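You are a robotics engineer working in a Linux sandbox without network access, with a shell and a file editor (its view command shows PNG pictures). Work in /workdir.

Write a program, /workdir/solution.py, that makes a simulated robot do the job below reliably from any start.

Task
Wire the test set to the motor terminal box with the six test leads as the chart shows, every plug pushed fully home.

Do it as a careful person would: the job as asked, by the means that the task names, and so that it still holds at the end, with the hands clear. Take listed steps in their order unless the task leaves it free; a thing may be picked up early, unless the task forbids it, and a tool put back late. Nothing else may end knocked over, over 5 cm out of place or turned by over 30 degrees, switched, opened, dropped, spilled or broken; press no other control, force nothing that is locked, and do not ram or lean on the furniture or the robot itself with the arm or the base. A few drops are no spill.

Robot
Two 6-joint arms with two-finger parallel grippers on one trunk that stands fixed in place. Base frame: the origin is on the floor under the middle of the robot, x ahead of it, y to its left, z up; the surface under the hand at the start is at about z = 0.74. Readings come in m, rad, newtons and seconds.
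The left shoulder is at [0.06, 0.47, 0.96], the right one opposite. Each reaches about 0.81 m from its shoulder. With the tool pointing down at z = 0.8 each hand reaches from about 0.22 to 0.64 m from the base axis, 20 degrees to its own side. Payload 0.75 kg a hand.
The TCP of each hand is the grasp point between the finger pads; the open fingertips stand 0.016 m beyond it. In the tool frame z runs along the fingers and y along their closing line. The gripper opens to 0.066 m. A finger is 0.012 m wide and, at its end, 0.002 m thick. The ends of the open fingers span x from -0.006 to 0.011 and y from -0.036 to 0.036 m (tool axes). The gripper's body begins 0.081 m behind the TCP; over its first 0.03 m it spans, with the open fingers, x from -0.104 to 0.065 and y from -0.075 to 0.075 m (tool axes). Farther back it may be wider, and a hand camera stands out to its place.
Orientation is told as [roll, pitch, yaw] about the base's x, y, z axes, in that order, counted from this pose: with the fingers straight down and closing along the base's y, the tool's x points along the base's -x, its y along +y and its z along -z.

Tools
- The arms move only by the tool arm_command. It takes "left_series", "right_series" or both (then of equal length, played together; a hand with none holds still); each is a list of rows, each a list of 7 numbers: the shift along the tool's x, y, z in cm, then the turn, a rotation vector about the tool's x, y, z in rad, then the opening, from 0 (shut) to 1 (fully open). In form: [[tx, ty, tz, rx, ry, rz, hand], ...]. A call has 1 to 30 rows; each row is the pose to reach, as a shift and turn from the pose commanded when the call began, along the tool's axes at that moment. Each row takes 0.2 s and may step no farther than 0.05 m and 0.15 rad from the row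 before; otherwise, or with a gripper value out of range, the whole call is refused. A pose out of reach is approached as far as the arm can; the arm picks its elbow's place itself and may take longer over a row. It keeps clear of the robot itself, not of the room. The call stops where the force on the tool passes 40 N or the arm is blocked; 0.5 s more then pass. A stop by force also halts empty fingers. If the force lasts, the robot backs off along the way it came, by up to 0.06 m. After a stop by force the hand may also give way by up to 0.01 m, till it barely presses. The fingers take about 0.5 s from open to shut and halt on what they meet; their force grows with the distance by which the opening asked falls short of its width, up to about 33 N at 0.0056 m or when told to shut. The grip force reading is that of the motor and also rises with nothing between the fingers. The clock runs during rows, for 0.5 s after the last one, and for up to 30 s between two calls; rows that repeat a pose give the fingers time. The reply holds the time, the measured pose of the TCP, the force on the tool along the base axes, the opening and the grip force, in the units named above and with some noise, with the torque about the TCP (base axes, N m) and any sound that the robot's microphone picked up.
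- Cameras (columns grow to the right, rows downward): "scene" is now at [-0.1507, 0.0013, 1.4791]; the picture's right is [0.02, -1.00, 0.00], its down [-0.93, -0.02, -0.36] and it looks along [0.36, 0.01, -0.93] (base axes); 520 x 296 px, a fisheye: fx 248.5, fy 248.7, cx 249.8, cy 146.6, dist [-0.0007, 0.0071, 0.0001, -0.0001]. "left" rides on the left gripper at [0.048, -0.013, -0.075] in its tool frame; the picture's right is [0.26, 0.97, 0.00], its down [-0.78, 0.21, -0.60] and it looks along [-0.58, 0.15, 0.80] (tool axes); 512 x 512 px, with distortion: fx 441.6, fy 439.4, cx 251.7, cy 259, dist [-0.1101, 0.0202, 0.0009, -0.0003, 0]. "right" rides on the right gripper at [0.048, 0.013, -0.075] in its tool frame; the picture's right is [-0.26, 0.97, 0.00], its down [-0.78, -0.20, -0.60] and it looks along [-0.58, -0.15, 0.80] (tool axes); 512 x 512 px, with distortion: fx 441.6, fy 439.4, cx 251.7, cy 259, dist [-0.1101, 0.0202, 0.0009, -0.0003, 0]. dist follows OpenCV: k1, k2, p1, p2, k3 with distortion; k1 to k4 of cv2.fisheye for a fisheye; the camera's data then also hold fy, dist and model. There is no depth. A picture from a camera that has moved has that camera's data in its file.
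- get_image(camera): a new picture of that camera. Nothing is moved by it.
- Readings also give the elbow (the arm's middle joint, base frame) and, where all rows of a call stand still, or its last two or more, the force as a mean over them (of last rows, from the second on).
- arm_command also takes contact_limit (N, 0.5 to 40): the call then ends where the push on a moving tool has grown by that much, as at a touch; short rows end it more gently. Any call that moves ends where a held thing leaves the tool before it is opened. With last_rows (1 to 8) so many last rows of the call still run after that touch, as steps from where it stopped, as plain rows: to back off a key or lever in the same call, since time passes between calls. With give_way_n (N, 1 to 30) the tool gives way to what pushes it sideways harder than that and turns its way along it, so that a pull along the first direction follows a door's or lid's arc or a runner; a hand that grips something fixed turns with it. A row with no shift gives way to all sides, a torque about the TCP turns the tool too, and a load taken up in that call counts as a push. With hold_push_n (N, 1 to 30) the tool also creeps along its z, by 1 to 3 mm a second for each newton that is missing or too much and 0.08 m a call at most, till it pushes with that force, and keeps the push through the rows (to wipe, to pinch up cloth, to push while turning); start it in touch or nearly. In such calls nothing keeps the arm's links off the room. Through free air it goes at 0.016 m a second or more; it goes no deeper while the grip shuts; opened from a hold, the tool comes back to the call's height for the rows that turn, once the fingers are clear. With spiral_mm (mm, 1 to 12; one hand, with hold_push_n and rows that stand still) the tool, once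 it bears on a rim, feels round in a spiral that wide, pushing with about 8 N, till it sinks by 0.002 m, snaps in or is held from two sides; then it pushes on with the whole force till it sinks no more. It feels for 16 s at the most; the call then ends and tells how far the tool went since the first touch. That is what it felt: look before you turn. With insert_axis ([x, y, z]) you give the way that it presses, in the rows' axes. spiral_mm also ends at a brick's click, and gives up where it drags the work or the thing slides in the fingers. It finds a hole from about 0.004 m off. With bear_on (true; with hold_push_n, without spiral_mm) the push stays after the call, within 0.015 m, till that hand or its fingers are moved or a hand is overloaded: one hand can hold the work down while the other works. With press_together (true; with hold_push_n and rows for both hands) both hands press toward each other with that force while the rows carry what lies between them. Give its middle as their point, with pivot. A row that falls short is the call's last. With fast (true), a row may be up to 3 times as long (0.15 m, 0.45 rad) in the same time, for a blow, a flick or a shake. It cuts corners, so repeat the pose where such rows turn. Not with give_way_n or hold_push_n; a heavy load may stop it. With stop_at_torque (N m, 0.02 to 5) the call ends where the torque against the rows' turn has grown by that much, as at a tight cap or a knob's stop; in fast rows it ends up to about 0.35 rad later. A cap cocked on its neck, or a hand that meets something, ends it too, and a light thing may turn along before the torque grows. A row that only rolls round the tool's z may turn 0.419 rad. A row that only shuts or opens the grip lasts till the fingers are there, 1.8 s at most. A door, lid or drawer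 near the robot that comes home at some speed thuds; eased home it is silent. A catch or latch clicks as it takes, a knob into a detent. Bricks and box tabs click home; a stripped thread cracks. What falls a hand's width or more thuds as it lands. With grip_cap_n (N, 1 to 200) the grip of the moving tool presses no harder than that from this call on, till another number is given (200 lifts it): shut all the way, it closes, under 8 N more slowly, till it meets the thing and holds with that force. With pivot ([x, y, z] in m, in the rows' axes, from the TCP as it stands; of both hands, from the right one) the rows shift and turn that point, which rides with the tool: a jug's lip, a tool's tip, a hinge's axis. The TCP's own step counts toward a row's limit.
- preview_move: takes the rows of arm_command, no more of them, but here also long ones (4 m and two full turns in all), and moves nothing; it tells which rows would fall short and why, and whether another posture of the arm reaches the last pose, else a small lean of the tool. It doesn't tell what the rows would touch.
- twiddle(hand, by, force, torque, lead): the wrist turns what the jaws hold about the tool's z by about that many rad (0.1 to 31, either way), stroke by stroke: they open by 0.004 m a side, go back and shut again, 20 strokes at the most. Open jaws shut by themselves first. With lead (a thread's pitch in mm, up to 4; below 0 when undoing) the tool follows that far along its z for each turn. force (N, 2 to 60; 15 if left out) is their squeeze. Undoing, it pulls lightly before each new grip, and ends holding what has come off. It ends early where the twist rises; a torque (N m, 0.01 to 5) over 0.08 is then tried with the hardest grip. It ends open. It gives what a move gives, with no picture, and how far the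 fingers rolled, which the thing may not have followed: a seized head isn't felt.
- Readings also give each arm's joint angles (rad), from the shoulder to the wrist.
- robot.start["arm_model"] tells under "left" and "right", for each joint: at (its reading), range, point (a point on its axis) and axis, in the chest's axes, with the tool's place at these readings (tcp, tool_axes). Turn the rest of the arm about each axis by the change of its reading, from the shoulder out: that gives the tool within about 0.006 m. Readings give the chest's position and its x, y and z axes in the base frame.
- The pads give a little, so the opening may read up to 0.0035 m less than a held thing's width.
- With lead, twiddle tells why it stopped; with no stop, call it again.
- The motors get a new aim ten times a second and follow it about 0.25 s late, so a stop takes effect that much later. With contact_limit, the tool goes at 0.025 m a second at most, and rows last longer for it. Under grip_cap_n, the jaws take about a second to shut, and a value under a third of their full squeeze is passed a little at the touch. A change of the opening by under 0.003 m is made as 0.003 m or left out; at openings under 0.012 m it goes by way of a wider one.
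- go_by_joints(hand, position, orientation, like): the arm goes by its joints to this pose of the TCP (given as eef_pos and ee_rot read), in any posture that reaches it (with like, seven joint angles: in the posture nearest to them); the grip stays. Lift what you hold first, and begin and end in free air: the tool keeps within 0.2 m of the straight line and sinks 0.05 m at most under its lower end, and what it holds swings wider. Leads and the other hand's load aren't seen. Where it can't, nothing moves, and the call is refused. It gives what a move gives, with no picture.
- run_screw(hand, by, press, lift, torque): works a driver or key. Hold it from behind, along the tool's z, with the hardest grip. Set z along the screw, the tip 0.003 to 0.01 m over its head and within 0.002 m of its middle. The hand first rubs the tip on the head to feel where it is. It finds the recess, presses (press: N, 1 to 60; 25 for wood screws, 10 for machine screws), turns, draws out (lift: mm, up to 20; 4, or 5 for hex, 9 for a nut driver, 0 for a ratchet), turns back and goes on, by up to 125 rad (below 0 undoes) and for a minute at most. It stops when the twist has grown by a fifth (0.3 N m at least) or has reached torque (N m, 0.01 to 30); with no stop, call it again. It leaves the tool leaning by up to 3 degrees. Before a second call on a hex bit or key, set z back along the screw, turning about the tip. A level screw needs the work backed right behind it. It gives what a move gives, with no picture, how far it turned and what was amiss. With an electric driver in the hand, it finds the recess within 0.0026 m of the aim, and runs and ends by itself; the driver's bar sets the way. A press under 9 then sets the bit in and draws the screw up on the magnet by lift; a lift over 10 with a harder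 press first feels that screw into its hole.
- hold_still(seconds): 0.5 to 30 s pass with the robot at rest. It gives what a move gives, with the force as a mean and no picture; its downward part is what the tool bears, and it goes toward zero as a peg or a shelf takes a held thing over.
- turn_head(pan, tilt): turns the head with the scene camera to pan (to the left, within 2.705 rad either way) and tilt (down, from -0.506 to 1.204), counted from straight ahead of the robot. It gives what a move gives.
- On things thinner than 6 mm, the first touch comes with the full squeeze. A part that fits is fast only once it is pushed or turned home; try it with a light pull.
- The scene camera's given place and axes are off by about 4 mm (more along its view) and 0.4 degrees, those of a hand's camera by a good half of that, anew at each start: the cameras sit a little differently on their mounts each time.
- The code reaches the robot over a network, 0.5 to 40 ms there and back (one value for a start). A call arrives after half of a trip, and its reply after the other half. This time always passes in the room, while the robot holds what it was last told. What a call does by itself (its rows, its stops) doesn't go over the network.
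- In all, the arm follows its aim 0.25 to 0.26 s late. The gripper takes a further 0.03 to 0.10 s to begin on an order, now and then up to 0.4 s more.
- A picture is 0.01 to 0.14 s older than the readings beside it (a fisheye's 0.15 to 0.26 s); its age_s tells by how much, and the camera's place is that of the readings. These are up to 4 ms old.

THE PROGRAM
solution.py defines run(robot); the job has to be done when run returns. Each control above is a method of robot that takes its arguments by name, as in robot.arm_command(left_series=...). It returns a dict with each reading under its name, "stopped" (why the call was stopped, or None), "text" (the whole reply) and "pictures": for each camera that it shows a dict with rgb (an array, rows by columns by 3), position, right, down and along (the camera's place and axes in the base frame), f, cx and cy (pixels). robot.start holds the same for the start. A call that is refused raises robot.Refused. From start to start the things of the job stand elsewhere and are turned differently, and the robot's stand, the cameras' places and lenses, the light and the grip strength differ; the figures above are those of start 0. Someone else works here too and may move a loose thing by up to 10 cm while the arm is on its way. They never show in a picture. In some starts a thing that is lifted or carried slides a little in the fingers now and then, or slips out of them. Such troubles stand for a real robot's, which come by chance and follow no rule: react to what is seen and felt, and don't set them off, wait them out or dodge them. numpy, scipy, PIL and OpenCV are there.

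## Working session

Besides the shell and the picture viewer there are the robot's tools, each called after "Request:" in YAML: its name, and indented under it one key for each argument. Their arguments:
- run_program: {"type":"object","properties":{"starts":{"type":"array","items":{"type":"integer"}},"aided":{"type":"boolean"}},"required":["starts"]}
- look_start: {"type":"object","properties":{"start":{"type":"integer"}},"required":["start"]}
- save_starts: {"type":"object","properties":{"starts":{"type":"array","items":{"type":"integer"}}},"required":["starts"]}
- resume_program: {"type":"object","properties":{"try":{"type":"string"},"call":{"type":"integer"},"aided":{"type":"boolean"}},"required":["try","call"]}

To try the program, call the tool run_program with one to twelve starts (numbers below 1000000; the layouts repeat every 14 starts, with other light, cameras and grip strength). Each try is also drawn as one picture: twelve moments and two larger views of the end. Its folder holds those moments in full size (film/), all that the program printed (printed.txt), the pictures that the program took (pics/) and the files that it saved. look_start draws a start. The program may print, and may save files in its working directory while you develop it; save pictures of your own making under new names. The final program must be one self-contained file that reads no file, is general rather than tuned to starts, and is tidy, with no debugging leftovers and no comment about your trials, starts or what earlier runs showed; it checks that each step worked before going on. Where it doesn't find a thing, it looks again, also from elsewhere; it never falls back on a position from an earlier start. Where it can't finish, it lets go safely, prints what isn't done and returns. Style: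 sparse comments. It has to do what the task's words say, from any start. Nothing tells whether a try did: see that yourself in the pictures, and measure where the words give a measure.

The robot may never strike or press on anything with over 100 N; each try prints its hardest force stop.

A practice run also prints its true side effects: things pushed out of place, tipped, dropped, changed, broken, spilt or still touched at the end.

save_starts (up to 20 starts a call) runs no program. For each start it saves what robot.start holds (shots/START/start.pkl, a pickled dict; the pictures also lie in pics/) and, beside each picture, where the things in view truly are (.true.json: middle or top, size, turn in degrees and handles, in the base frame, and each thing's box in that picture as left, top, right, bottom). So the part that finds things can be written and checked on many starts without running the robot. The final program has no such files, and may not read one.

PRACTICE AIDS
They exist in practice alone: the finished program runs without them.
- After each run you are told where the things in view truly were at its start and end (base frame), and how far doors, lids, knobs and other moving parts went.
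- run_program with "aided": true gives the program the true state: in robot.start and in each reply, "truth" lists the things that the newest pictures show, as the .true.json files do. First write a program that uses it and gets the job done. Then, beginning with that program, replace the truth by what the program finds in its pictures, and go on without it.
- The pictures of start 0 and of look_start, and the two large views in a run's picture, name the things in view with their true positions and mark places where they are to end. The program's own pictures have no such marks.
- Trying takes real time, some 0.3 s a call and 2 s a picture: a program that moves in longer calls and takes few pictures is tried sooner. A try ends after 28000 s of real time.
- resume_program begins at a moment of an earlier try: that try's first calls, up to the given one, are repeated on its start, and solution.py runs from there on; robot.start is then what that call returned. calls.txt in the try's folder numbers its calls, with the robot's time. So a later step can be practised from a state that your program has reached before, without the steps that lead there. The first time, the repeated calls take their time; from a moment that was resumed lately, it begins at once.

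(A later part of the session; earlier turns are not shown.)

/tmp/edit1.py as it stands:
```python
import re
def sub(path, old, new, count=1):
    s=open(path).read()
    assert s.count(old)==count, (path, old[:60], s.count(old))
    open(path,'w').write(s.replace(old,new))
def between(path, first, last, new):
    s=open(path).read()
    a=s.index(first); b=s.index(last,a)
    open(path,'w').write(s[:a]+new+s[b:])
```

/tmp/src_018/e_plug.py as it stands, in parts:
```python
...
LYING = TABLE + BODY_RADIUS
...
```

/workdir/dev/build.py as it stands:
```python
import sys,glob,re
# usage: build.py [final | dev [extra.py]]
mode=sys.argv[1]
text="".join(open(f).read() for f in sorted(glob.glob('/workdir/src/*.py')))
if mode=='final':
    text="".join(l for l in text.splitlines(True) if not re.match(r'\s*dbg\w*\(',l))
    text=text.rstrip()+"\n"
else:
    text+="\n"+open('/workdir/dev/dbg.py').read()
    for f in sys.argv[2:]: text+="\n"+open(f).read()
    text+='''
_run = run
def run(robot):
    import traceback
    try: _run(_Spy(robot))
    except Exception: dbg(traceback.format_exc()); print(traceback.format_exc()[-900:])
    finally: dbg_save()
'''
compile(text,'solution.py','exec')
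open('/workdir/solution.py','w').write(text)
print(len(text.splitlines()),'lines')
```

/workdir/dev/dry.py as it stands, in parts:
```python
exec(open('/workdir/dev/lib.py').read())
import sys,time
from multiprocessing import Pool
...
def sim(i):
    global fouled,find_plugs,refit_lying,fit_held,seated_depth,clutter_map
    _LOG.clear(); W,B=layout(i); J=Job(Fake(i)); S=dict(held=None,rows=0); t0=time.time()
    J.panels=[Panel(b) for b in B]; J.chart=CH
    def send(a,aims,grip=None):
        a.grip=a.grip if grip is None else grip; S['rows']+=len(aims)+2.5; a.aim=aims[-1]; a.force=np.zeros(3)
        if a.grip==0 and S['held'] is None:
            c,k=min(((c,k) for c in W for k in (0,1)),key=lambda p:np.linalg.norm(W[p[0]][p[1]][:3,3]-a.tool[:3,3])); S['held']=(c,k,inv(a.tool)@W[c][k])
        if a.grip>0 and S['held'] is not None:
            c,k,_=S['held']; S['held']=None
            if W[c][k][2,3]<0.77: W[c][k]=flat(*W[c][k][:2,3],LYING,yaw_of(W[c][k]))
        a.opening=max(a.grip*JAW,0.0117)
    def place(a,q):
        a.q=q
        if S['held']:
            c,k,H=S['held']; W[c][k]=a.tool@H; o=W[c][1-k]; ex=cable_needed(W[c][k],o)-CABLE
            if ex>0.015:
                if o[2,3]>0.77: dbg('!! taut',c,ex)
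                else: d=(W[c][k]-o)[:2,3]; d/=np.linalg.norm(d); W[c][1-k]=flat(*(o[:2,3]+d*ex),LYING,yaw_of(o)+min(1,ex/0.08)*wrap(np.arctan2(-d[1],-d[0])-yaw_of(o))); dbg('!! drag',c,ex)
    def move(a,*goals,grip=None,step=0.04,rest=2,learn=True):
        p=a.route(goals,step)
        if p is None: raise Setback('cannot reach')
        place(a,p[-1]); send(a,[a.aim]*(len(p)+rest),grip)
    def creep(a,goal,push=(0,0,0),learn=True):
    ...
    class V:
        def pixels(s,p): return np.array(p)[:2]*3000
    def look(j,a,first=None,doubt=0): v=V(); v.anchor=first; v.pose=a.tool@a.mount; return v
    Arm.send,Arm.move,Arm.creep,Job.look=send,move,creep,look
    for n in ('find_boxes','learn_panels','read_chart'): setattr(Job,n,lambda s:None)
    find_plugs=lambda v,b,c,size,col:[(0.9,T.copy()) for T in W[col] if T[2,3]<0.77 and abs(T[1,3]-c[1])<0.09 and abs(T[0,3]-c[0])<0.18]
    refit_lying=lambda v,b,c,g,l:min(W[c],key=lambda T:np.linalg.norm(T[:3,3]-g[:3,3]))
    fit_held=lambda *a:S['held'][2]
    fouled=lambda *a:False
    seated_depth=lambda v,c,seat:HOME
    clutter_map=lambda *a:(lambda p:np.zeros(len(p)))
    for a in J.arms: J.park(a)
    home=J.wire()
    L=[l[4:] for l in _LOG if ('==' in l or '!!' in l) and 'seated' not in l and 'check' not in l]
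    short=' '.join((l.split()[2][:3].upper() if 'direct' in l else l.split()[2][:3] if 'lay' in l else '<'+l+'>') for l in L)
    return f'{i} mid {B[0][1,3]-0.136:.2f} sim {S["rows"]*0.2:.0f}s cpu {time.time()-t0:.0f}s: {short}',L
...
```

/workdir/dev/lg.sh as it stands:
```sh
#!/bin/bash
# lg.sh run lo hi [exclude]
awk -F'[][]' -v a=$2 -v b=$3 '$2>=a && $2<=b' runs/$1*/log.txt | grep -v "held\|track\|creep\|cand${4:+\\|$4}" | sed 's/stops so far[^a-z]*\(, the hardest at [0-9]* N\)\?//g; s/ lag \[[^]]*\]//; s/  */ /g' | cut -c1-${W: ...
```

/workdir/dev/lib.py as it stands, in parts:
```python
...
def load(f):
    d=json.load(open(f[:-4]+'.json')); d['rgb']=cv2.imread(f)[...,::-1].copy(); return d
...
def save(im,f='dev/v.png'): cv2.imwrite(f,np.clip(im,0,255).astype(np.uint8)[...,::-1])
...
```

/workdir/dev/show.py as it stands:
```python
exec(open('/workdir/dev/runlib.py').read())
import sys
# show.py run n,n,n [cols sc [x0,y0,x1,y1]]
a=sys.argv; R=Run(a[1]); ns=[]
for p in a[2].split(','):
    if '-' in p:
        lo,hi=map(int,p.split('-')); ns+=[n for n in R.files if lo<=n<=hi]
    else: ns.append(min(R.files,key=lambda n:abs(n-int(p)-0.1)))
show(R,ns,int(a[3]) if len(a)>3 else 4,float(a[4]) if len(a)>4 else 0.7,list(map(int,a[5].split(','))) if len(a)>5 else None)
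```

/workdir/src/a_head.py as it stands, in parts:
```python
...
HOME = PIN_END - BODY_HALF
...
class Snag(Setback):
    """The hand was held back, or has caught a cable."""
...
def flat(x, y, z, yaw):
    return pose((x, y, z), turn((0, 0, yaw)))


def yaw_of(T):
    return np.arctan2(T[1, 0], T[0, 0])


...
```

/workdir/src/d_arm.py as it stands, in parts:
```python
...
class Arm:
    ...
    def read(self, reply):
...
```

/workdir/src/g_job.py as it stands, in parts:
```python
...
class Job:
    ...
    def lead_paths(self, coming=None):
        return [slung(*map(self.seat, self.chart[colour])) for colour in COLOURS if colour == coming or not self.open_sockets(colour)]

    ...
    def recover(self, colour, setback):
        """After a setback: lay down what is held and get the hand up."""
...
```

```bash
cd /workdir; head -8 runs/022_start51/log.txt | cut -c1-200; grep "^\[911\]" runs/018_start51/log.txt | cut -c1-200; python - <<'E'
import pickle,numpy as np
ev=pickle.load(open('runs/018_start51/ev.pkl','rb'))
for e in ev:
    if e['n']==911 and e['kind'] not in('view',): print({k:(np.round(v,4).tolist() if isinstance(v,np.ndarray) else v) for k,v in e.items()})
E
sed -n '/^def fit_held/,/^def seated_depth/p' src/e_plug.py; python - <<'E'
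from PIL import Image
import glob
fs=sorted(glob.glob('/workdir/runs/022_start51/pics/*.png'),key=lambda f:int(f.split('/')[-1].split('_')[0]))[-2:]
print(fs)
im=Image.new('RGB',(1024,512))
for k,f in enumerate(fs): im.paste(Image.open(f),(512*k,0))
im.resize((800,400)).save('/workdir/dev/v.png')
E
```

```text
[2] Traceback (most recent call last):
  File "solution.py", line 1939, in run
    try: _run(_Spy(robot))
         ~~~~^^^^^^^^^^^^^
  File "solution.py", line 1928, in run
    job.watch(arm, fresh=True)
    ~~~~~~~~~^^^^^^^^^^^^^^^^^
  File "solution.py", line 1605, in watch
[911] held [ -4.7   0.8   2.2  12.2 211.7   3.8] [1. 0. 1.] [0.7 0.  1. ] [0.95, 0.98, 0.8, 1.02, 1.02, 0.61]
[911] fouled 0.02564
{'kind': 'fit', 'n': 911, 'T': [[0.1925, 0.9682, 0.1596, -0.0023], [0.1745, -0.1938, 0.9654, -0.0154], [0.9656, -0.158, -0.2063, 0.0902], [0.0, 0.0, 0.0, 1.0]], 'colour': 'blue', 'prior': [[0.2193, 0.9673, 0.1277, -0.0023], [0.374, -0.2042, 0.9047, -0.0154], [0.9011, -0.1507, -0.4065, 0.0955], [0.0, 0.0, 0.0, 1.0]], 'what': 'held', 'fresh': True}
def fit_held(view, mount, opening, colour, held, fresh):
    """The plug's pose in the tool frame, or None. It may have slid and tilted in the plane between the fingers."""
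    view = copy.copy(view)
    hide_fingers(view, mount, opening, 2, [np.sign(mount[1, 3])])
    layers = (np.log(view.rgb.mean(2) + 15), likeness(view, colour) / 150)
    slopes = np.dstack([ndi.gaussian_filter(layer, 1.5, order=order) for layer in layers for order in ((0, 1), (1, 0))])
    plane = inv(upright(inv(held)))
    plane = inv(mount) @ shifted(plane @ flat(0, 0, 0, -np.arcsin(plane[1, 0] / np.sign(plane[1, 1]))), (0, -plane[1, 3], 0))
    corner = np.pi / 4 - np.arccos(min(1, (opening - 0.0074) / 0.0064))
    rolls = (corner, -corner, 0) if fresh and corner > 0.1 else (turn_of(inv(plane) @ inv(mount) @ held)[0],)
    shifts = np.array(list(itertools.product(np.arange(-10, 12.1, 1), [0], np.arange(-5, 7.1, 0.6)))) / 1000
    choices = []
    for pitch, roll in itertools.product(np.arange(-0.42, 0.43, 0.06), rolls):
        T = rolled(plane @ nudge([0, 0, 0, 0, pitch, 0]), roll)
        moves = shifts @ plane[:3, :3].T
        scores = edge_scores(view, slopes, T, moves @ T[:3, :3]) - 0.1 * pitch ** 2 - 200 * (shifts ** 2).sum(1)
        choices.append((scores.max(), shifted(T, moves[scores.argmax()])))
    starts = [T for _, T in sorted(choices, key=lambda choice: -choice[0])[:3]]
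    spread = np.array([0.001, 0.0003, 0.001, 0.03, 0.04, 0.02])
    fits = [fit_plug(view, colour, T, spread, (0.0007, 0.0005)) for T in starts]
    if colour != "white":
        fits += [fit_plug(view, colour, T, spread * (3, 1, 2, 1, 2, 1), (0.003, 0.0015, 0.0007, 0.0005)) for T in (*starts[:2], rolled(plane, rolls[0]))]
    if not fresh:
        fits.append(fit_plug(view, colour, inv(mount) @ held, spread / 20, (0.0005,)))
    rates = np.array([edge_scores(view, slopes, fit[0], np.zeros((1, 3)))[0] + (0.1 if colour == "white" else 0.4) * merit(fit) for fit in fits])
    rates[-1] += 0 if fresh else 0.035
    best = fits[rates.argmax()]
    dbg("held", gap(np.eye(4), inv(held) @ mount @ best[0]) * 1e3, *best[1:], rates.round(2).tolist())
    dbg_data("fit", T=best[0], colour=colour, prior=inv(mount) @ held, what="held", fresh=fresh)
    return mount @ best[0] if best[1][0] > 0.4 else None


def fouled(view, mount, colour, held):
    """Tells whether another lead's cable lies on the held plug, between the fingers."""
    top = np.array(list(itertools.product(np.linspace(-0.006, 0.012, 13), np.linspace(-0.004, 0.004, 9), [BODY_RADIUS + 0.0017])))
    seen = sample(tones(view), view.lens(apply(inv(mount) @ inv(upright(inv(held))), top)))
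    strange = [share_of(other, seen) > (0.8 if other == "black" else 0.25) for other in (*HUES, "black") if other != colour]
    dbg("fouled", np.any(strange, 0).mean())
    return np.any(strange, 0).mean() > 0.16


def seated_depth(view, colour, seat):
['/workdir/runs/022_start51/pics/972_right.png', '/workdir/runs/022_start51/pics/974_right.png']
```

View /workdir/dev/v.png

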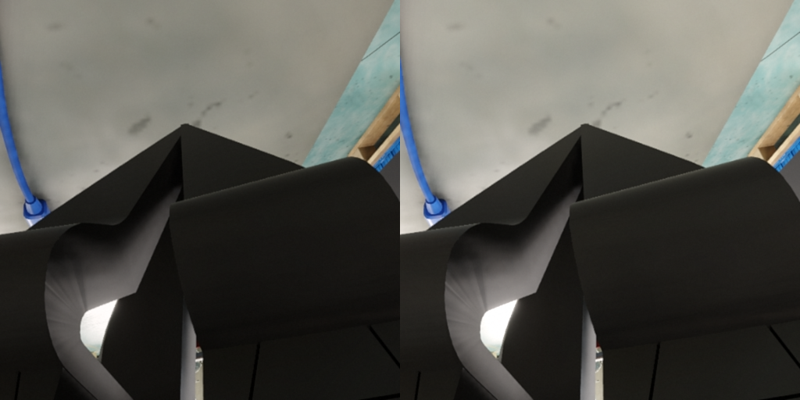

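```bash
cd /workdir; python dev/build.py dev; python - <<'E'
s=open('dev/dry.py').read()
s=s.replace("        place(a,p[-1]); send(","        if os.environ.get('SNAG') and len(p)>6 and J.loose['red']+list(J.wired) and RNG.random()<0.04:\n            place(a,p[len(p)//2]); a.force=RNG.normal(size=3)*8; raise Snag('injected')\n        place(a,p[-1]); send(")
s=s.replace("import sys,time","import sys,time,os\nRNG=np.random.default_rng(1)")
s=s.replace("    seated_depth=lambda v,c,seat:HOME","    seated_depth=lambda v,c,seat:HOME-0.004*(bool(os.environ.get('SNAG')) and RNG.random()<0.15)")
s=s.replace("    fouled=lambda *a:False","    fouled=lambda *a:bool(os.environ.get('SNAG')) and RNG.random()<0.08")
open('dev/dry.py','w').write(s)
E
SNAG=1 timeout 570 python dev/dry.py 0 2 4 6 9 11 2>&1 | sed 's/<!! setback injected>/!/g; s/<!! setback another cable came up with the [a-z]* plug>/F/g' | cut -c1-420
```

```text
1915 lines
0 mid 0.00 sim 1023s cpu 18s: red yel ! BLA BLA whi whi ! whi RED RED yel F yel YEL YEL ! YEL whi WHI F WHI WHI gre F gre gre GRE GRE blu blu BLU BLU <== home 12>
2 mid -0.00 sim 966s cpu 22s: whi whi ! whi RED RED yel BLA F BLA BLA yel YEL YEL whi WHI WHI ! blu BLU blu BLU gre gre gre GRE gre GRE <== home 12>
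4 mid -0.10 sim 1194s cpu 49s: YEL ! YEL yel YEL gre gre F BLA BLA GRE GRE F GRE red F red ! red F red RED RED whi ! whi F whi whi F whi WHI F <!! drag white 0.01602> whi <!
6 mid 0.00 sim 1425s cpu 25s: red ! BLA BLA RED ! RED red RED whi WHI WHI ! yel YEL F YEL F YEL YEL gre gre GRE ! GRE GRE blu BLU F BLU <!! setback a blue plug was not found> <== home 11> <!! setback a blue plug was not found> <== home 10> <!! setback a blue plug was not found> <== home 11> <!! setback a blue plug was not found> <== home 10>
9 mid -0.09 sim 891s cpu 13s: yel whi whi RED RED yel gre F BLA BLA yel YEL YEL whi WHI WHI ! WHI gre GRE GRE blu BLU BLU <== home 12>
11 mid 0.00 sim 1020s cpu 21s: whi RED RED F RED yel F yel YEL YEL BLA F BLA BLA blu BLU BLU ! BLU whi whi WHI WHI F WHI gre ! gre gre GRE GRE <== home 12>
```

```bash
cd /workdir; sed -i 's/    _LOG.clear(); W,B=layout(i)/    global RNG; RNG=np.random.default_rng(i+int(os.environ.get("SNAG") or 0)*100)\n    _LOG.clear(); W,B=layout(i)/; s/^    home=J.wire()/    home=J.wire()\n    if len(home)<12: open(f"\/tmp\/dry_{i}.log","w").write("\\n".join(_LOG)+str({c:[T[:3,3].round(3).tolist() for T in W[c]] for c in W}))/' dev/dry.py; rm -f /tmp/dry_*.log; SNAG=2 timeout 570 python dev/dry.py 2>&1 | sed 's/<!! setback injected>/!/g; s/<!! setback another cable came up with the [a-z]* plug>/F/g' | grep -v "home 12>$" | cut -c1-420; ls /tmp/dry_*
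```

```text
0 mid 0.00 sim 1486s cpu 22s: red ! red F yel BLA BLA ! BLA whi whi RED RED yel YEL YEL whi ! whi WHI WHI gre gre GRE ! GRE GRE blu blu BLU BLU F <!! setback a blue plug was not found> <== home 10> <!! setback a blue plug was not found> ! <== home 9> <!! setback a blue plug was not found> <== home 11> <!! setback a blue plug was not found> <== home 10>
/tmp/dry_0.log
```

```bash
cd /workdir; grep -n -A12 "another cable came up with the blue" /tmp/dry_0.log | cut -c1-170 | head -20; tail -c 700 /tmp/dry_0.log
```

```text
383:[0] !! setback another cable came up with the blue plug
384-[0] plugs blue []
385-[0] plugs blue []
386-[0] plugs blue []
387-[0] plugs blue []
388-[0] plugs blue []
389-[0] plugs blue []
390-[0] plugs blue []
391-[0] plugs blue []
392-[0] plugs blue []
393-[0] plugs blue []
394-[0] plugs blue []
395-[0] plugs blue []
ted red (0, 0) True 0.017
[0] == check yellow (0, 1) [17.]
[0] == check blue (0, 2) [17.]
[0] == check green (0, 3) [17.]
[0] == check white (0, 4) [17.]
[0] == check black (0, 5) [17.]
[0] == check yellow (1, 0) [17.]
[0] == check red (1, 1) [17.]
[0] == check green (1, 2) [17.]
[0] == check black (1, 4) [17.]
[0] == check white (1, 5) [17.]
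[0] == home 10{'red': [[0.518, 0.234, 0.795], [0.518, -0.076, 0.795]], 'yellow': [[0.518, 0.196, 0.795], [0.518, -0.038, 0.795]], 'green': [[0.518, 0.12, 0.795], [0.518, -0.114, 0.795]], 'blue': [[0.326, 0.115, 0.8], [0.518, 0.158, 0.795]], 'white': [[0.518, 0.082, 0.795], [0.518, -0.228, 0.795]], 'black': [[0.518, 0.044, 0.795], [0.518, -0.19, 0.795]]}
```

```bash
cd /workdir; cat > /tmp/e.py <<'E'
exec(open('/tmp/edit1.py').read())
G='src/g_job.py'
between(G,'        for path in self.lead_paths() if self.origin is not None else ():','    def recover(self','''        if self.origin is None:
            return places
        for path in self.lead_paths():
            if np.linalg.norm(path[:, :2] - self.origin[:2, 3], axis=1).min() < 0.05:
                inward = np.array([0.46, path[:, 1].mean()]) - self.origin[:2, 3]
                spots = [self.origin[:2, 3] + inward * min(1, far / np.linalg.norm(inward)) for far in (0.05, 0.03, 0.015)]
                places = [flat(*spot, LYING, yaw) for spot in spots for yaw in (yaw_of(self.origin), 0)] + places
                break
        return places + [self.origin]

''')
E
python /tmp/e.py; python dev/build.py dev; SNAG=2 timeout 200 python dev/dry.py 0 5 | cut -c1-60,300-900 | sed 's/<!! setback injected>/!/g; s/<!! setback another cable came up with the [a-z]* plug>/F/g'
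```

```text
1918 lines
0 mid 0.00 sim 1023s cpu 15s: red ! red e came up with the blue plug> BLU <== home 12>
5 mid 0.00 sim 1009s cpu 14s: RED RED yel BLA BLA <!! setbac
```

Request:
run_program:
  starts: [55,57,58,60,61,62,63,64,65,66,67,69]

```text
start 55: the program ran to its end; ended at 1132 s after 880 calls; force stops 0; side effects: none; picture: runs/023_start55/film.png
truly, at the start (base frame, m): blue test lead middle [0.362, 0.439, 0.743]; blue plug middle [0.493, 0.491, 0.746], turned -82.0 degrees; blue plug middle [0.502, 0.423, 0.746], turned -82.0 degrees; white test lead middle [0.372, 0.287, 0.747]; white plug middle [0.499, 0.332, 0.746], turned -83.0 degrees; white plug middle [0.508, 0.265, 0.746], turned -83.0 degrees; red test lead middle [0.29, 0.233, 0.743]; red plug middle [0.431, 0.242, 0.746], turned -100.0 degrees; red plug middle [0.419, 0.175, 0.746], turned -100.0 degrees; black test lead middle [0.277, -0.015, 0.744]; black plug middle [0.38, 0.073, 0.746], turned -63.0 degrees; black plug middle [0.411, 0.014, 0.746], turned -66.0 degrees; yellow test lead middle [0.278, -0.07, 0.744]; yellow plug middle [0.417, -0.053, 0.746], turned -93.0 degrees; yellow plug middle [0.411, -0.12, 0.746], turned -104.0 degrees; green test lead middle [0.359, -0.13, 0.743]
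truly, at the end (base frame, m): blue test lead middle [0.417, 0.1, 0.774]; blue plug middle [0.527, -0.054, 0.795], turned -90.0 degrees; white test lead middle [0.423, 0.026, 0.777]; white plug middle [0.527, -0.13, 0.795], turned -90.0 degrees; red test lead middle [0.418, 0.177, 0.771]; red plug middle [0.527, 0.022, 0.795], turned -90.0 degrees; black test lead middle [0.42, 0.03, 0.765]; black plug middle [0.526, 0.14, 0.795], turned -90.0 degrees; black plug middle [0.527, -0.092, 0.795], turned -90.0 degrees; yellow test lead middle [0.405, 0.175, 0.764]; yellow plug middle [0.527, 0.06, 0.795], turned -90.0 degrees; green test lead middle [0.408, 0.095, 0.767]; green plug middle [0.527, -0.016, 0.795], turned -90.0 degrees

start 57: the program ran to its end; ended at 1136 s after 895 calls; force stops 0; side effects: none; picture: runs/023_start57/film.png
truly, at the start (base frame, m): blue test lead middle [0.357, 0.414, 0.743]; blue plug middle [0.495, 0.383, 0.746], turned -116.0 degrees; blue plug middle [0.464, 0.322, 0.746], turned -117.0 degrees; white test lead middle [0.302, 0.255, 0.743]; white plug middle [0.438, 0.27, 0.746], turned -98.0 degrees; white plug middle [0.428, 0.202, 0.746], turned -98.0 degrees; red test lead middle [0.3, 0.006, 0.743]; red plug middle [0.411, 0.094, 0.746], turned -65.0 degrees; red plug middle [0.439, 0.032, 0.746], turned -66.0 degrees; black test lead middle [0.355, -0.119, 0.743]; black plug middle [0.479, -0.058, 0.746], turned -79.0 degrees; black plug middle [0.49, -0.125, 0.746], turned -75.0 degrees; yellow test lead middle [0.307, -0.173, 0.744]; yellow plug middle [0.44, -0.196, 0.747], turned -107.0 degrees; yellow plug middle [0.421, -0.266, 0.746], turned -118.0 degrees; green test lead middle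 [0.443, -0.352, 0.743]
truly, at the end (base frame, m): blue test lead middle [0.418, 0.0, 0.772]; blue plug middle [0.527, -0.154, 0.795], turned -90.0 degrees; white test lead middle [0.424, -0.075, 0.772]; white plug middle [0.527, 0.078, 0.795], turned -90.0 degrees; white plug middle [0.527, -0.23, 0.795], turned -90.0 degrees; red test lead middle [0.42, 0.077, 0.765]; red plug middle [0.527, -0.078, 0.795], turned -90.0 degrees; black test lead middle [0.41, -0.074, 0.764]; black plug middle [0.527, -0.192, 0.795], turned -90.0 degrees; yellow test lead middle [0.404, 0.074, 0.766]; yellow plug middle [0.527, -0.04, 0.795], turned -90.0 degrees; green test lead middle [0.409, -0.005, 0.77]; green plug middle [0.527, -0.116, 0.795], turned -90.0 degrees

start 58: the program ran to its end; ended at 1132 s after 865 calls; force stops 0; side effects: none; picture: runs/023_start58/film.png
truly, at the start (base frame, m): blue test lead middle [0.436, 0.383, 0.743]; blue plug middle [0.566, 0.414, 0.746], turned -89.0 degrees; blue plug middle [0.579, 0.346, 0.746], turned -99.0 degrees; white test lead middle [0.365, 0.284, 0.743]; white plug middle [0.5, 0.261, 0.746], turned -117.0 degrees; white plug middle [0.471, 0.199, 0.746], turned -116.0 degrees; red test lead middle [0.296, 0.034, 0.743]; red plug middle [0.428, 0.083, 0.746], turned -83.0 degrees; red plug middle [0.436, 0.016, 0.746], turned -83.0 degrees; black test lead middle [0.299, -0.113, 0.743]; black plug middle [0.428, -0.069, 0.746], turned -85.0 degrees; black plug middle [0.434, -0.137, 0.746], turned -86.0 degrees; yellow test lead middle [0.339, -0.211, 0.743]; yellow plug middle [0.479, -0.193, 0.746], turned -97.0 degrees; yellow plug middle [0.47, -0.261, 0.746], turned -97.0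 degrees; green test lead middle [0.394, -0.353, 0.743]
truly, at the end (base frame, m): blue test lead middle [0.418, 0.004, 0.772]; white test lead middle [0.424, -0.074, 0.774]; white plug middle [0.527, 0.078, 0.795], turned -90.0 degrees; red test lead middle [0.42, 0.076, 0.766]; red plug middle [0.527, -0.078, 0.795], turned -90.0 degrees; black test lead middle [0.41, -0.074, 0.764]; black plug middle [0.527, -0.192, 0.795], turned -90.0 degrees; yellow test lead middle [0.404, 0.077, 0.766]; yellow plug middle [0.526, -0.04, 0.795], turned -90.0 degrees; green test lead middle [0.408, -0.004, 0.77]; green plug middle [0.527, -0.116, 0.795], turned -90.0 degrees

start 60: the program ran to its end; ended at 1050 s after 790 calls; force stops 0; side effects: none; picture: runs/023_start60/film.png
truly, at the start (base frame, m): blue test lead middle [0.374, 0.438, 0.743]; blue plug middle [0.503, 0.495, 0.746], turned -80.0 degrees; blue plug middle [0.515, 0.427, 0.746], turned -80.0 degrees; white test lead middle [0.459, 0.386, 0.743]; white plug middle [0.584, 0.433, 0.746], turned -125.0 degrees; white plug middle [0.546, 0.377, 0.746], turned -125.0 degrees; red test lead middle [0.351, 0.292, 0.743]; red plug middle [0.484, 0.243, 0.746], turned -124.0 degrees; red plug middle [0.446, 0.187, 0.746], turned -124.0 degrees; black test lead middle [0.328, -0.047, 0.743]; black plug middle [0.426, 0.049, 0.746], turned -59.0 degrees; black plug middle [0.46, -0.01, 0.746], turned -59.0 degrees; yellow test lead middle [0.271, -0.146, 0.743]; yellow plug middle [0.364, -0.04, 0.746], turned -55.0 degrees; yellow plug middle [0.403, -0.095, 0.746], turned -55.0 degrees; green test lead middle [0.257, -0.272, 0.743]
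truly, at the end (base frame, m): blue test lead middle [0.417, 0.101, 0.774]; blue plug middle [0.527, -0.054, 0.795], turned -91.0 degrees; white test lead middle [0.474, 0.046, 0.821]; red test lead middle [0.418, 0.177, 0.77]; red plug middle [0.527, 0.022, 0.795], turned -90.0 degrees; black test lead middle [0.41, 0.028, 0.765]; black plug middle [0.527, 0.14, 0.795], turned -90.0 degrees; black plug middle [0.527, -0.092, 0.795], turned -90.0 degrees; yellow test lead middle [0.405, 0.18, 0.764]; yellow plug middle [0.527, 0.06, 0.795], turned -90.0 degrees; green test lead middle [0.408, 0.097, 0.768]; green plug middle [0.527, -0.016, 0.795], turned -91.0 degrees

start 61: the program ran to its end; ended at 960 s after 769 calls; force stops 0; side effects: none; picture: runs/023_start61/film.png
truly, at the start (base frame, m): blue test lead middle [0.345, 0.311, 0.743]; blue plug middle [0.482, 0.344, 0.746], turned -90.0 degrees; blue plug middle [0.482, 0.276, 0.746], turned -90.0 degrees; white test lead middle [0.359, 0.119, 0.743]; white plug middle [0.477, 0.188, 0.746], turned -74.0 degrees; white plug middle [0.496, 0.122, 0.746], turned -74.0 degrees; red test lead middle [0.323, -0.032, 0.743]; red plug middle [0.444, 0.041, 0.746], turned -73.0 degrees; red plug middle [0.464, -0.024, 0.746], turned -73.0 degrees; black test lead middle [0.313, -0.153, 0.743]; black plug middle [0.442, -0.1, 0.746], turned -84.0 degrees; black plug middle [0.445, -0.165, 0.747], turned -81.0 degrees; yellow test lead middle [0.352, -0.201, 0.743]; yellow plug middle [0.492, -0.21, 0.746], turned -106.0 degrees; yellow plug middle [0.473, -0.273, 0.746], turned -114.0 degrees; green test lead middle [0.332, -0.355, 0.743]
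truly, at the end (base frame, m): blue test lead middle [0.42, -0.051, 0.767]; blue plug middle [0.527, 0.104, 0.795], turned -90.0 degrees; blue plug middle [0.527, -0.204, 0.795], turned -90.0 degrees; white test lead middle [0.431, -0.117, 0.767]; white plug middle [0.527, 0.028, 0.795], turned -89.0 degrees; red test lead middle [0.42, 0.027, 0.765]; black test lead middle [0.436, -0.095, 0.769]; black plug middle [0.527, -0.01, 0.795], turned -90.0 degrees; yellow test lead middle [0.438, 0.014, 0.785]; yellow plug middle [0.527, -0.09, 0.795], turned -90.0 degrees; green test lead middle [0.409, -0.051, 0.769]; green plug middle [0.527, 0.066, 0.795], turned -90.0 degrees; green plug middle [0.527, -0.166, 0.795], turned -90.0 degrees

start 62: the program ran to its end; ended at 1083 s after 836 calls; force stops 0; side effects: none; picture: runs/023_start62/film.png
truly, at the start (base frame, m): blue test lead middle [0.345, 0.373, 0.743]; blue plug middle [0.471, 0.311, 0.746], turned -102.0 degrees; white test lead middle [0.329, 0.166, 0.743]; white plug middle [0.435, 0.25, 0.746], turned -64.0 degrees; white plug middle [0.465, 0.189, 0.746], turned -65.0 degrees; red test lead middle [0.357, 0.066, 0.743]; red plug middle [0.48, 0.137, 0.746], turned -75.0 degrees; red plug middle [0.498, 0.071, 0.746], turned -74.0 degrees; black test lead middle [0.302, 0.036, 0.744]; black plug middle [0.436, 0.008, 0.747], turned -110.0 degrees; black plug middle [0.406, -0.053, 0.746], turned -117.0 degrees; yellow test lead middle [0.294, -0.282, 0.743]; yellow plug middle [0.379, -0.169, 0.746], turned -51.0 degrees; yellow plug middle [0.422, -0.222, 0.746], turned -51.0 degrees; green test lead middle [0.402, -0.343, 0.743]; green plug middle [0.501,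 -0.247, 0.746], turned -60.0 degrees
truly, at the end (base frame, m): blue test lead middle [0.417, 0.0, 0.773]; blue plug middle [0.527, -0.154, 0.795], turned -90.0 degrees; white test lead middle [0.424, -0.075, 0.772]; white plug middle [0.527, 0.078, 0.795], turned -90.0 degrees; white plug middle [0.527, -0.23, 0.795], turned -90.0 degrees; red test lead middle [0.419, 0.077, 0.766]; red plug middle [0.527, -0.078, 0.795], turned -91.0 degrees; black test lead middle [0.44, -0.078, 0.775]; black plug middle [0.527, -0.192, 0.795], turned 90.0 degrees; yellow test lead middle [0.404, 0.074, 0.766]; yellow plug middle [0.527, -0.04, 0.795], turned -90.0 degrees; green test lead middle [0.408, -0.001, 0.768]; green plug middle [0.527, -0.116, 0.795], turned -90.0 degrees

start 63: the program ran to its end; ended at 1146 s after 866 calls; force stops 0; side effects: none; picture: runs/023_start63/film.png
truly, at the start (base frame, m): blue test lead middle [0.437, 0.295, 0.744]; blue plug middle [0.56, 0.351, 0.746], turned -71.0 degrees; blue plug middle [0.582, 0.286, 0.746], turned -71.0 degrees; white test lead middle [0.379, 0.271, 0.743]; white plug middle [0.512, 0.239, 0.746], turned -118.0 degrees; white plug middle [0.48, 0.178, 0.746], turned -118.0 degrees; red test lead middle [0.352, -0.011, 0.742]; red plug middle [0.464, 0.046, 0.746], turned -60.0 degrees; red plug middle [0.498, -0.013, 0.746], turned -60.0 degrees; black test lead middle [0.285, -0.136, 0.745]; black plug middle [0.408, -0.075, 0.746], turned -78.0 degrees; black plug middle [0.422, -0.141, 0.746], turned -79.0 degrees; yellow test lead middle [0.275, -0.196, 0.743]; yellow plug middle [0.411, -0.23, 0.746], turned -113.0 degrees; yellow plug middle [0.38, -0.292, 0.746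], turned -119.0 degrees; green test lead middle [0.446, -0.43, 0.743]
truly, at the end (base frame, m): blue test lead middle [0.417, -0.046, 0.775]; blue plug middle [0.527, 0.104, 0.795], turned -90.0 degrees; blue plug middle [0.527, -0.204, 0.795], turned -90.0 degrees; white test lead middle [0.424, -0.125, 0.772]; white plug middle [0.527, 0.028, 0.795], turned -89.0 degrees; red test lead middle [0.421, 0.032, 0.766]; black test lead middle [0.41, -0.124, 0.765]; black plug middle [0.527, -0.01, 0.795], turned -90.0 degrees; yellow test lead middle [0.404, 0.023, 0.766]; yellow plug middle [0.526, -0.09, 0.795], turned -90.0 degrees; green test lead middle [0.407, -0.04, 0.78]; green plug middle [0.527, 0.066, 0.795], turned -90.0 degrees; green plug middle [0.526, -0.166, 0.795], turned -90.0 degrees

start 64: the program ran to its end; ended at 855 s after 682 calls; force stops 0; side effects: none; picture: runs/023_start64/film.png
truly, at the start (base frame, m): blue test lead middle [0.327, 0.303, 0.743]; blue plug middle [0.466, 0.274, 0.746], turned -88.0 degrees; white test lead middle [0.314, 0.045, 0.743]; white plug middle [0.446, 0.083, 0.746], turned -88.0 degrees; white plug middle [0.448, 0.015, 0.746], turned -88.0 degrees; red test lead middle [0.346, 0.01, 0.743]; red plug middle [0.482, 0.049, 0.746], turned -89.0 degrees; black test lead middle [0.31, -0.113, 0.743]; black plug middle [0.445, -0.095, 0.746], turned -97.0 degrees; black plug middle [0.437, -0.162, 0.746], turned -97.0 degrees; yellow test lead middle [0.263, -0.321, 0.743]; yellow plug middle [0.361, -0.221, 0.746], turned -58.0 degrees; yellow plug middle [0.389, -0.266, 0.746], turned -51.0 degrees; green test lead middle [0.381, -0.379, 0.743]
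truly, at the end (base frame, m): blue test lead middle [0.418, -0.05, 0.771]; blue plug middle [0.527, 0.104, 0.795], turned -90.0 degrees; blue plug middle [0.527, -0.204, 0.795], turned -90.0 degrees; white test lead middle [0.425, -0.127, 0.767]; white plug middle [0.527, 0.028, 0.795], turned -89.0 degrees; red test lead middle [0.419, 0.028, 0.765]; black test lead middle [0.409, -0.124, 0.766]; black plug middle [0.526, -0.01, 0.795], turned -90.0 degrees; black plug middle [0.527, -0.242, 0.795], turned -90.0 degrees; yellow test lead middle [0.404, 0.024, 0.766]; yellow plug middle [0.527, -0.09, 0.795], turned -90.0 degrees; green test lead middle [0.408, -0.053, 0.769]; green plug middle [0.527, 0.066, 0.795], turned -89.0 degrees; green plug middle [0.526, -0.166, 0.795], turned -90.0 degrees

start 65: the program ran to its end; ended at 1499 s after 1101 calls; force stops 1, the hardest at 45 N; side effects: none; picture: runs/023_start65/film.png
truly, at the start (base frame, m): blue test lead middle [0.296, 0.216, 0.743]; blue plug middle [0.401, 0.298, 0.746], turned -73.0 degrees; blue plug middle [0.445, 0.234, 0.747], turned -67.0 degrees; white test lead middle [0.347, 0.195, 0.744]; white plug middle [0.48, 0.162, 0.746], turned -120.0 degrees; white plug middle [0.448, 0.102, 0.746], turned -117.0 degrees; red test lead middle [0.387, 0.039, 0.743]; red plug middle [0.473, -0.073, 0.746], turned -129.0 degrees; black test lead middle [0.279, -0.092, 0.744]; black plug middle [0.411, -0.13, 0.746], turned -120.0 degrees; black plug middle [0.376, -0.189, 0.746], turned -120.0 degrees; yellow test lead middle [0.327, -0.153, 0.743]; yellow plug middle [0.464, -0.189, 0.746], turned -118.0 degrees; yellow plug middle [0.431, -0.249, 0.746], turned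 -118.0 degrees; green test lead middle [0.364, -0.313, 0.743]; green plug middle [0.497, -0.28, 0.746], turned -90.0 degrees
truly, at the end (base frame, m): blue test lead middle [0.443, -0.109, 0.78]; blue plug middle [0.527, 0.054, 0.795], turned -90.0 degrees; white test lead middle [0.429, -0.169, 0.766]; white plug middle [0.527, -0.022, 0.795], turned -90.0 degrees; white plug middle [0.526, -0.33, 0.795], turned -91.0 degrees; red test lead middle [0.422, -0.02, 0.764]; red plug middle [0.527, 0.13, 0.795], turned -90.0 degrees; red plug middle [0.527, -0.178, 0.795], turned -90.0 degrees; black test lead middle [0.436, -0.149, 0.767]; black plug middle [0.527, -0.06, 0.795], turned -90.0 degrees; black plug middle [0.527, -0.292, 0.795], turned -90.0 degrees; yellow test lead middle [0.407, -0.012, 0.772]; yellow plug middle [0.527, 0.092, 0.795], turned -90.0 degrees; yellow plug middle [0.527, -0.14, 0.795], turned 90.0 degrees; green test lead middle [0.427, -0.12, 0.773]; green plug middle [0.527, 0.016, 0.795], turned -90.0 degrees

start 66: the program ran to its end; ended at 1198 s after 934 calls; force stops 0; side effects: none; picture: runs/023_start66/film.png
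truly, at the start (base frame, m): blue test lead middle [0.459, 0.425, 0.743]; blue plug middle [0.599, 0.444, 0.746], turned -69.0 degrees; white test lead middle [0.345, 0.288, 0.743]; white plug middle [0.48, 0.308, 0.746], turned -96.0 degrees; white plug middle [0.473, 0.241, 0.746], turned -96.0 degrees; red test lead middle [0.36, 0.155, 0.743]; red plug middle [0.499, 0.181, 0.746], turned -93.0 degrees; red plug middle [0.495, 0.113, 0.746], turned -93.0 degrees; black test lead middle [0.358, 0.013, 0.743]; black plug middle [0.495, 0.018, 0.746], turned -102.0 degrees; black plug middle [0.481, -0.049, 0.746], turned -104.0 degrees; yellow test lead middle [0.36, -0.095, 0.743]; yellow plug middle [0.495, -0.136, 0.746], turned -121.0 degrees; yellow plug middle [0.46, -0.194, 0.746], turned -121.0 degrees; green test lead middle [0.369, -0.388, 0.743]
truly, at the end (base frame, m): blue test lead middle [0.418, 0.048, 0.773]; blue plug middle [0.527, -0.104, 0.795], turned -90.0 degrees; white test lead middle [0.423, -0.024, 0.772]; white plug middle [0.527, 0.128, 0.795], turned -89.0 degrees; white plug middle [0.526, -0.18, 0.795], turned -91.0 degrees; red test lead middle [0.422, 0.128, 0.763]; red plug middle [0.527, -0.028, 0.795], turned -90.0 degrees; black test lead middle [0.41, -0.027, 0.763]; black plug middle [0.527, 0.09, 0.795], turned -90.0 degrees; black plug middle [0.527, -0.142, 0.795], turned -90.0 degrees; yellow test lead middle [0.407, 0.11, 0.765]; yellow plug middle [0.527, 0.01, 0.795], turned -90.0 degrees; green test lead middle [0.411, 0.039, 0.769]; green plug middle [0.527, 0.166, 0.795], turned -90.0 degrees; green plug middle [0.527, -0.066, 0.795], turned -90.0 degrees

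start 67: the program ran to its end; ended at 1099 s after 851 calls; force stops 1, the hardest at 40 N; side effects: none; picture: runs/023_start67/film.png
truly, at the start (base frame, m): blue test lead middle [0.284, 0.259, 0.743]; blue plug middle [0.416, 0.311, 0.746], turned -83.0 degrees; blue plug middle [0.424, 0.243, 0.746], turned -83.0 degrees; white test lead middle [0.477, 0.355, 0.743]; white plug middle [0.604, 0.303, 0.746], turned -126.0 degrees; white plug middle [0.563, 0.249, 0.746], turned -126.0 degrees; red test lead middle [0.311, 0.003, 0.743]; red plug middle [0.441, 0.062, 0.746], turned -80.0 degrees; red plug middle [0.45, -0.004, 0.746], turned -82.0 degrees; black test lead middle [0.317, -0.095, 0.745]; black plug middle [0.45, -0.112, 0.746], turned -115.0 degrees; black plug middle [0.415, -0.205, 0.746], turned -132.0 degrees; yellow test lead middle [0.349, -0.18, 0.743]; yellow plug middle [0.489, -0.161, 0.746], turned -103.0 degrees; yellow plug middle [0.48, -0.228, 0.746], turned -94.0 degrees; green test lead middle [0.428, -0.376, 0.743]
truly, at the end (base frame, m): blue test lead middle [0.418, -0.051, 0.771]; blue plug middle [0.527, 0.104, 0.795], turned -90.0 degrees; blue plug middle [0.527, -0.204, 0.795], turned -90.0 degrees; white test lead middle [0.451, -0.123, 0.786]; white plug middle [0.526, 0.028, 0.795], turned -89.0 degrees; red test lead middle [0.42, 0.025, 0.764]; red plug middle [0.527, -0.128, 0.795], turned -90.0 degrees; black test lead middle [0.414, -0.109, 0.763]; black plug middle [0.526, -0.01, 0.795], turned -90.0 degrees; black plug middle [0.527, -0.242, 0.795], turned -91.0 degrees; yellow test lead middle [0.404, 0.024, 0.766]; yellow plug middle [0.527, -0.09, 0.795], turned -90.0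 degrees; green test lead middle [0.409, -0.049, 0.773]; green plug middle [0.527, 0.066, 0.795], turned -91.0 degrees; green plug middle [0.527, -0.166, 0.795], turned -90.0 degrees

start 69: the program ran to its end; ended at 1084 s after 832 calls; force stops 0; side effects: none; picture: runs/023_start69/film.png
truly, at the start (base frame, m): blue test lead middle [0.362, 0.439, 0.743]; blue plug middle [0.493, 0.491, 0.746], turned -82.0 degrees; blue plug middle [0.502, 0.423, 0.746], turned -82.0 degrees; white test lead middle [0.372, 0.287, 0.747]; white plug middle [0.499, 0.332, 0.746], turned -83.0 degrees; white plug middle [0.508, 0.265, 0.746], turned -83.0 degrees; red test lead middle [0.29, 0.233, 0.743]; red plug middle [0.431, 0.242, 0.746], turned -100.0 degrees; red plug middle [0.419, 0.175, 0.746], turned -100.0 degrees; black test lead middle [0.277, -0.015, 0.744]; black plug middle [0.38, 0.073, 0.746], turned -63.0 degrees; black plug middle [0.411, 0.014, 0.746], turned -66.0 degrees; yellow test lead middle [0.278, -0.07, 0.744]; yellow plug middle [0.417, -0.053, 0.746], turned -93.0 degrees; yellow plug middle [0.411, -0.12, 0.746], turned -104.0 degrees; green test lead middle [0.359, -0.13, 0.743]
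truly, at the end (base frame, m): blue test lead middle [0.417, 0.101, 0.775]; blue plug middle [0.527, -0.054, 0.795], turned -90.0 degrees; white test lead middle [0.422, 0.026, 0.777]; red test lead middle [0.417, 0.178, 0.772]; red plug middle [0.527, 0.022, 0.795], turned -90.0 degrees; black test lead middle [0.409, 0.028, 0.766]; black plug middle [0.527, -0.092, 0.795], turned -90.0 degrees; yellow test lead middle [0.405, 0.177, 0.765]; yellow plug middle [0.527, 0.06, 0.795], turned -90.0 degrees; green test lead middle [0.408, 0.096, 0.768]; green plug middle [0.527, -0.016, 0.795], turned -90.0 degrees
```

```bash
cd /workdir; cp -r src /tmp/src_023; python dev/ov.py 023 | grep . | sed -E 's/ =1[5-9]\.[0-9]| =20\.[0-9]//g; s/ c1[6-9][.0-9/]*//g' | cut -c1-620; cat runs/023_start*/printed.txt | head -5
```

```text
55 : yelR greR BLAl BLAr whiL whiL yelL YELr STOP@283 YELl whiL REDl REDl greR STOP@455 <455 right hand met something> greR GREr GREl whiL WHIl whiL WHIr bluL bluL BLUl BLUl HOME12
57 : whiL blaR REDl redL redL REDr yelR BLAl BLAr whiL WHIl WHIr yelR YELr YELl bluL bluL BLUl bluL BLUr greR greR GREr greR GREl HOME12
58 : whiL whiL REDl redL REDr yelR BLAr BLAr yelR YELr YELl whiL WHIl WHIr bluL bluL BLUl bluL BLUr greR greR greR GREr greR GREl <791 left hand met something> GREl HOME12
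60 : BLAl BLAr yelR YELr YELl REDl REDl greR GREr GREl whiL whiL WHIl <484 white plug sits askew in fingers> whiL WHIl whiL WHIr bluL bluL BLUl BLUl STOP@749 STOP@751 c15.8/15.9/15.9 HOME12
61 : whiL blaR REDl REDr yelR yelR BLAr BLAr whiL WHIl WHIr yelR YELr YELl bluL BLUl BLUr greR GREr GREr STOP@728 c15.8/15.6/15.8 HOME12
62 : redL BLAl BLAr REDl redL REDr whiL yelR YELr YELl greR whiL WHIl WHIr greR greR GREr GREl bluL BLUl bluL BLUr c15.9/16.1/16.2 HOME12
63 : whiL REDl REDr yelR BLAr BLAr whiL whiL WHIl WHIr yelR YELr YELl <458 yellow plug sits askew in fingers> YELl bluL bluL BLUl bluL BLUr greR greR greR greR GREr GREr c14.4/18.2/16.6 HOME12
64 : blaR REDl REDr WHIl WHIr BLAr STOP@265 BLAr yelR YELr YELl bluL BLUl bluL BLUr greR GREr GREr c15.9/16.2/16.1 HOME12
65 : yelR whiL whiL blaR REDl REDr greR BLAr BLAr whiL YELr yelR <402 right hand met something> yelR yelR YELl greR greR <516 green plug cannot be taken that way> greR <523 green plug cannot be taken that way> greR <539 fingers did not close on green plug alone> whiL WHIl WHIr greR GREr <691 another cable came up with green plug> GREr greR STOP@747 <748 right hand met something> GREr bluR <828 fingers did not get down beside blue plug> bluL <848 fingers did not close on blue plug alone> bluR <869 fingers did not get down beside blue plug> bluR BLUl BLUr STOP@954 <955 right hand met something> BLUr <991 fingers di
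66 : redL yelR BLAl BLAr whiL REDl REDl STOP@275 STOP@277 whiL yelR YELr STOP@379 YELl whiL WHIl whiL WHIr greR greR greR GREr greR GREl bluL bluL BLUl bluL BLUr c15.8/15.9/16. c15.8/16./15.8 c15.8/16.1/16.1 c15.5/15.6/15.7 HOME12
67 : yelR blaR REDl REDr yelR BLAr BLAr yelR YELr yelR YELl bluL BLUl BLUr whiL whiL WHIl WHIr STOP@629 ~12.9 greR greR greR GREr GREr c15.5/15.7/15.7 HOME12
69 : yelR BLAl BLAr <129 fingers did not close on black plug alone> BLAr whiL whiL yelL YELr YELl whiL REDl REDl greR GREr GREl whiL WHIl WHIr bluL bluL BLUl bluL BLUr HOME12
```

```bash
cd /workdir; python dev/ov.py 023 65 | grep . | cut -c700-1500; for a in "023_start55 454 462" "023_start65 746 753" "023_start65 953 960"; do dev/lg.sh $a | sed 's/ q \[[^]]*\]//' | cut -c1-150; echo; done
```

```text
n blue plug alone> BLUr <1004 blue plug cannot be taken that way> bluR <1024 right hand met something> BLUr =16.7 c17.1 c17. c16.3 c17.2 c17. c17.3 c17.2 c17.2 c17.4 c16.5 c16.8 c15.6/15.4/15.6 HOME12
[455] mv right [494.4 -34.8 775. ] F [ -4.5 -32.6 18.7] op 0.0139 stopped in row 14 (right hand): the arm was blocked (hand on 
[455] !! setback the right hand met something
[456] mv right [478. -25.8 784.7] F [10.4 0.8 0.6] op 0.0132 
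[458] mv right [486.6 -29. 771.7] F [ -5.9 -22.8 15.2] op 0.0135 
[459] mv right [485.1 -25.1 770.9] F [ -2.2 -17.1 13.1] op 0.0261 
[460] mv right [477.4 -25.8 779.6] F [ 9.3 4.6 -0.5] op 0.0244 
[461] mv right [448.8 -13.1 796.5] F [ 0.4 1. -3.2] op 0.0505 
[462] mv right [399.8 -5.3 867.3] F [ 3.7 5.5 -2.1] op 0.0505 

[746] mv right [ 445.6 -263.7 807.5] F [ 3.8 0.6 -6.1] op 0.0016 
[747] mv right [ 441.8 -237.9 833.7] F [-1.7 -7.6 -0.8] op 0.002 stopped in row 9 (right hand): the arm was blocked; the comma
[748] mv right [ 428.8 -270.9 830. ] F [ 4.4 5.9 -3.4] op 0.002 
[748] !! setback the right hand met something
[749] mv right [ 450. -230.8 786.1] F [-4.4 -5. 2.5] op 0.002 
[751] mv right [ 451.1 -233.7 759.3] F [-2.8 -2.2 5.5] op 0.002 
[752] mv right [ 451. -234.4 759.8] F [-3. -2.9 1.4] op 0.0239 
[753] mv right [ 446.2 -223.1 770.9] F [ 1.2 -1.4 -4.6] op 0.0239 

[953] fouled 0
[954] mv right [ 395.6 -105.4 859.5] F [ 0.8 4.2 -2.3] op 0.0137 stopped in row 11 (right hand): the force on the tool passed i
[955] mv right [407.5 -88.8 830.3] F [-3.5 -5.7 1.8] op 0.0135 
[955] !! setback the right hand met something
[956] mv right [455.9 -24.2 773.6] F [ -6.1 -10.3 3.8] op 0.0135 
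[958] mv right [461.7 -24. 761.6] F [ -9. -13.1 16.2] op 0.0135 
[959] mv right [461.1 -20.1 759.7] F [-5.3 -9.6 11.6] op 0.0244 
```

```bash
cd /workdir; W=260 dev/lg.sh 023_start55 436 455 "refit\|plugs" | sed 's/ q \[[^]]*\]//' | cut -c1-230; grep -h "^\[791\]" runs/023_start58/log.txt | cut -c1-330; grep -h "^\[402\]\|^\[1024\]" runs/023_start65/log.txt | cut -c1-330;  python dev/show.py 023_start55 438,444,448,453,457,464 3 0.7
```

```text
[436] mv left [492.6 28.6 847.9] F [ 8.7 -9. -1.6] op 0.0238 
[437] mv left [477.3 31.5 870.4] F [ 7.1 -9.5 -2.4] op 0.0238 
[438] mv left [279. 319.8 980.5] F [ 2.6 -3.9 1.2] op 0.066 
[439] mv left [ 250.2 399.5 1049.5] F [-0.9 -0.9 -3.9] op 0.066 
[440] mv right [390.4 -58.3 889.7] F [-6.3 -7.8 -0.6] op 0.0657 
[442] mv right [260.9 32.4 941.5] F [ -5.2 -12.4 -2.5] op 0.0657 
[443] == lay green right [ 0.4552 -0.0572] 13 to [0.41 0.0337] 20 0.2842
[444] mv right [437.6 -58.1 794.8] F [-5.4 -6.7 1.9] op 0.0244 
[445] hover [452.4 -57.4 748.4] 11.09 0.002835
[446] mv right [443.5 -58. 777.2] F [-5.7 -6.8 3.2] op 0.0244 
[447] hover [452.3 -57.7 748.6] 10.95 0.0002989
[448] mv right [457. -60.3 762.9] F [-4.4 -7.4 6.4] op 0.0248 
[448] landed [ 7.6 -2.1 2.8]
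[449] mv right [458. -60.5 763.8] F [-3. -4. 2.4] op 0.0244 
[450] mv right [460.5 -61.8 764. ] F [1. 0.5 1.2] op 0.0135 
[451] mv right [424.6 -78.6 805.9] F [10.9 4.6 -2.7] op 0.0135 
[452] fouled 0
[453] mv right [473.3 -19.8 788.8] F [ -3.9 -28.4 9.9] op 0.0139 
[455] mv right [494.4 -34.8 775. ] F [ -4.5 -32.6 18.7] op 0.0139 stopped in row 14 (right hand): the arm was blocked (hand on something outside); the commanded pose is now the measured one stopped in row 14 (right hand): 
[455] !! setback the right hand met something
[791]   mv left [307.  -30.5 802.1] q [1.28, 1.11, 0.67, -0.47, 1.57, 1.99] lag [-0.7 -9.  18.6] F [-2.1  7.7 -1.5] op 0 stopped in row 9 (left hand): the held thing left the tool; the commanded pose is now the measured one stopped in row 9 (left hand): the held thing left the tool; the commanded pose is now the measured one
[791] !! setback the left hand met something
[402]   mv right [ 377.8 -125.3  776.5] q [0.8, 0.52, 1.92, 0.28, 0.31, -0.46] lag [-1.8 -4.1 41.8] F [0.8 1.8 0. ] op 0 stopped in row 6 (right hand): the held thing left the tool; the commanded pose is now the measured one stopped in row 6 (right hand): the held thing left the tool; the commanded pose is now the measured one
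[402] !! setback the right hand met something
[1024]   mv right [330.5 -29.1 775.3] q [1.17, 0.86, 1.24, -0.4, 1.14, 2.08] lag [-4.1  9.7 21.4] F [ 1.   4.1 -0.2] op 0.0227 stopped in row 1 (right hand): the held thing left the tool; the commanded pose is now the measured one stops so far: 2, the hardest at 45 N stopped in row 1 (right hand): the held thing left the tool; t
[1024] !! setback the right hand met something
```

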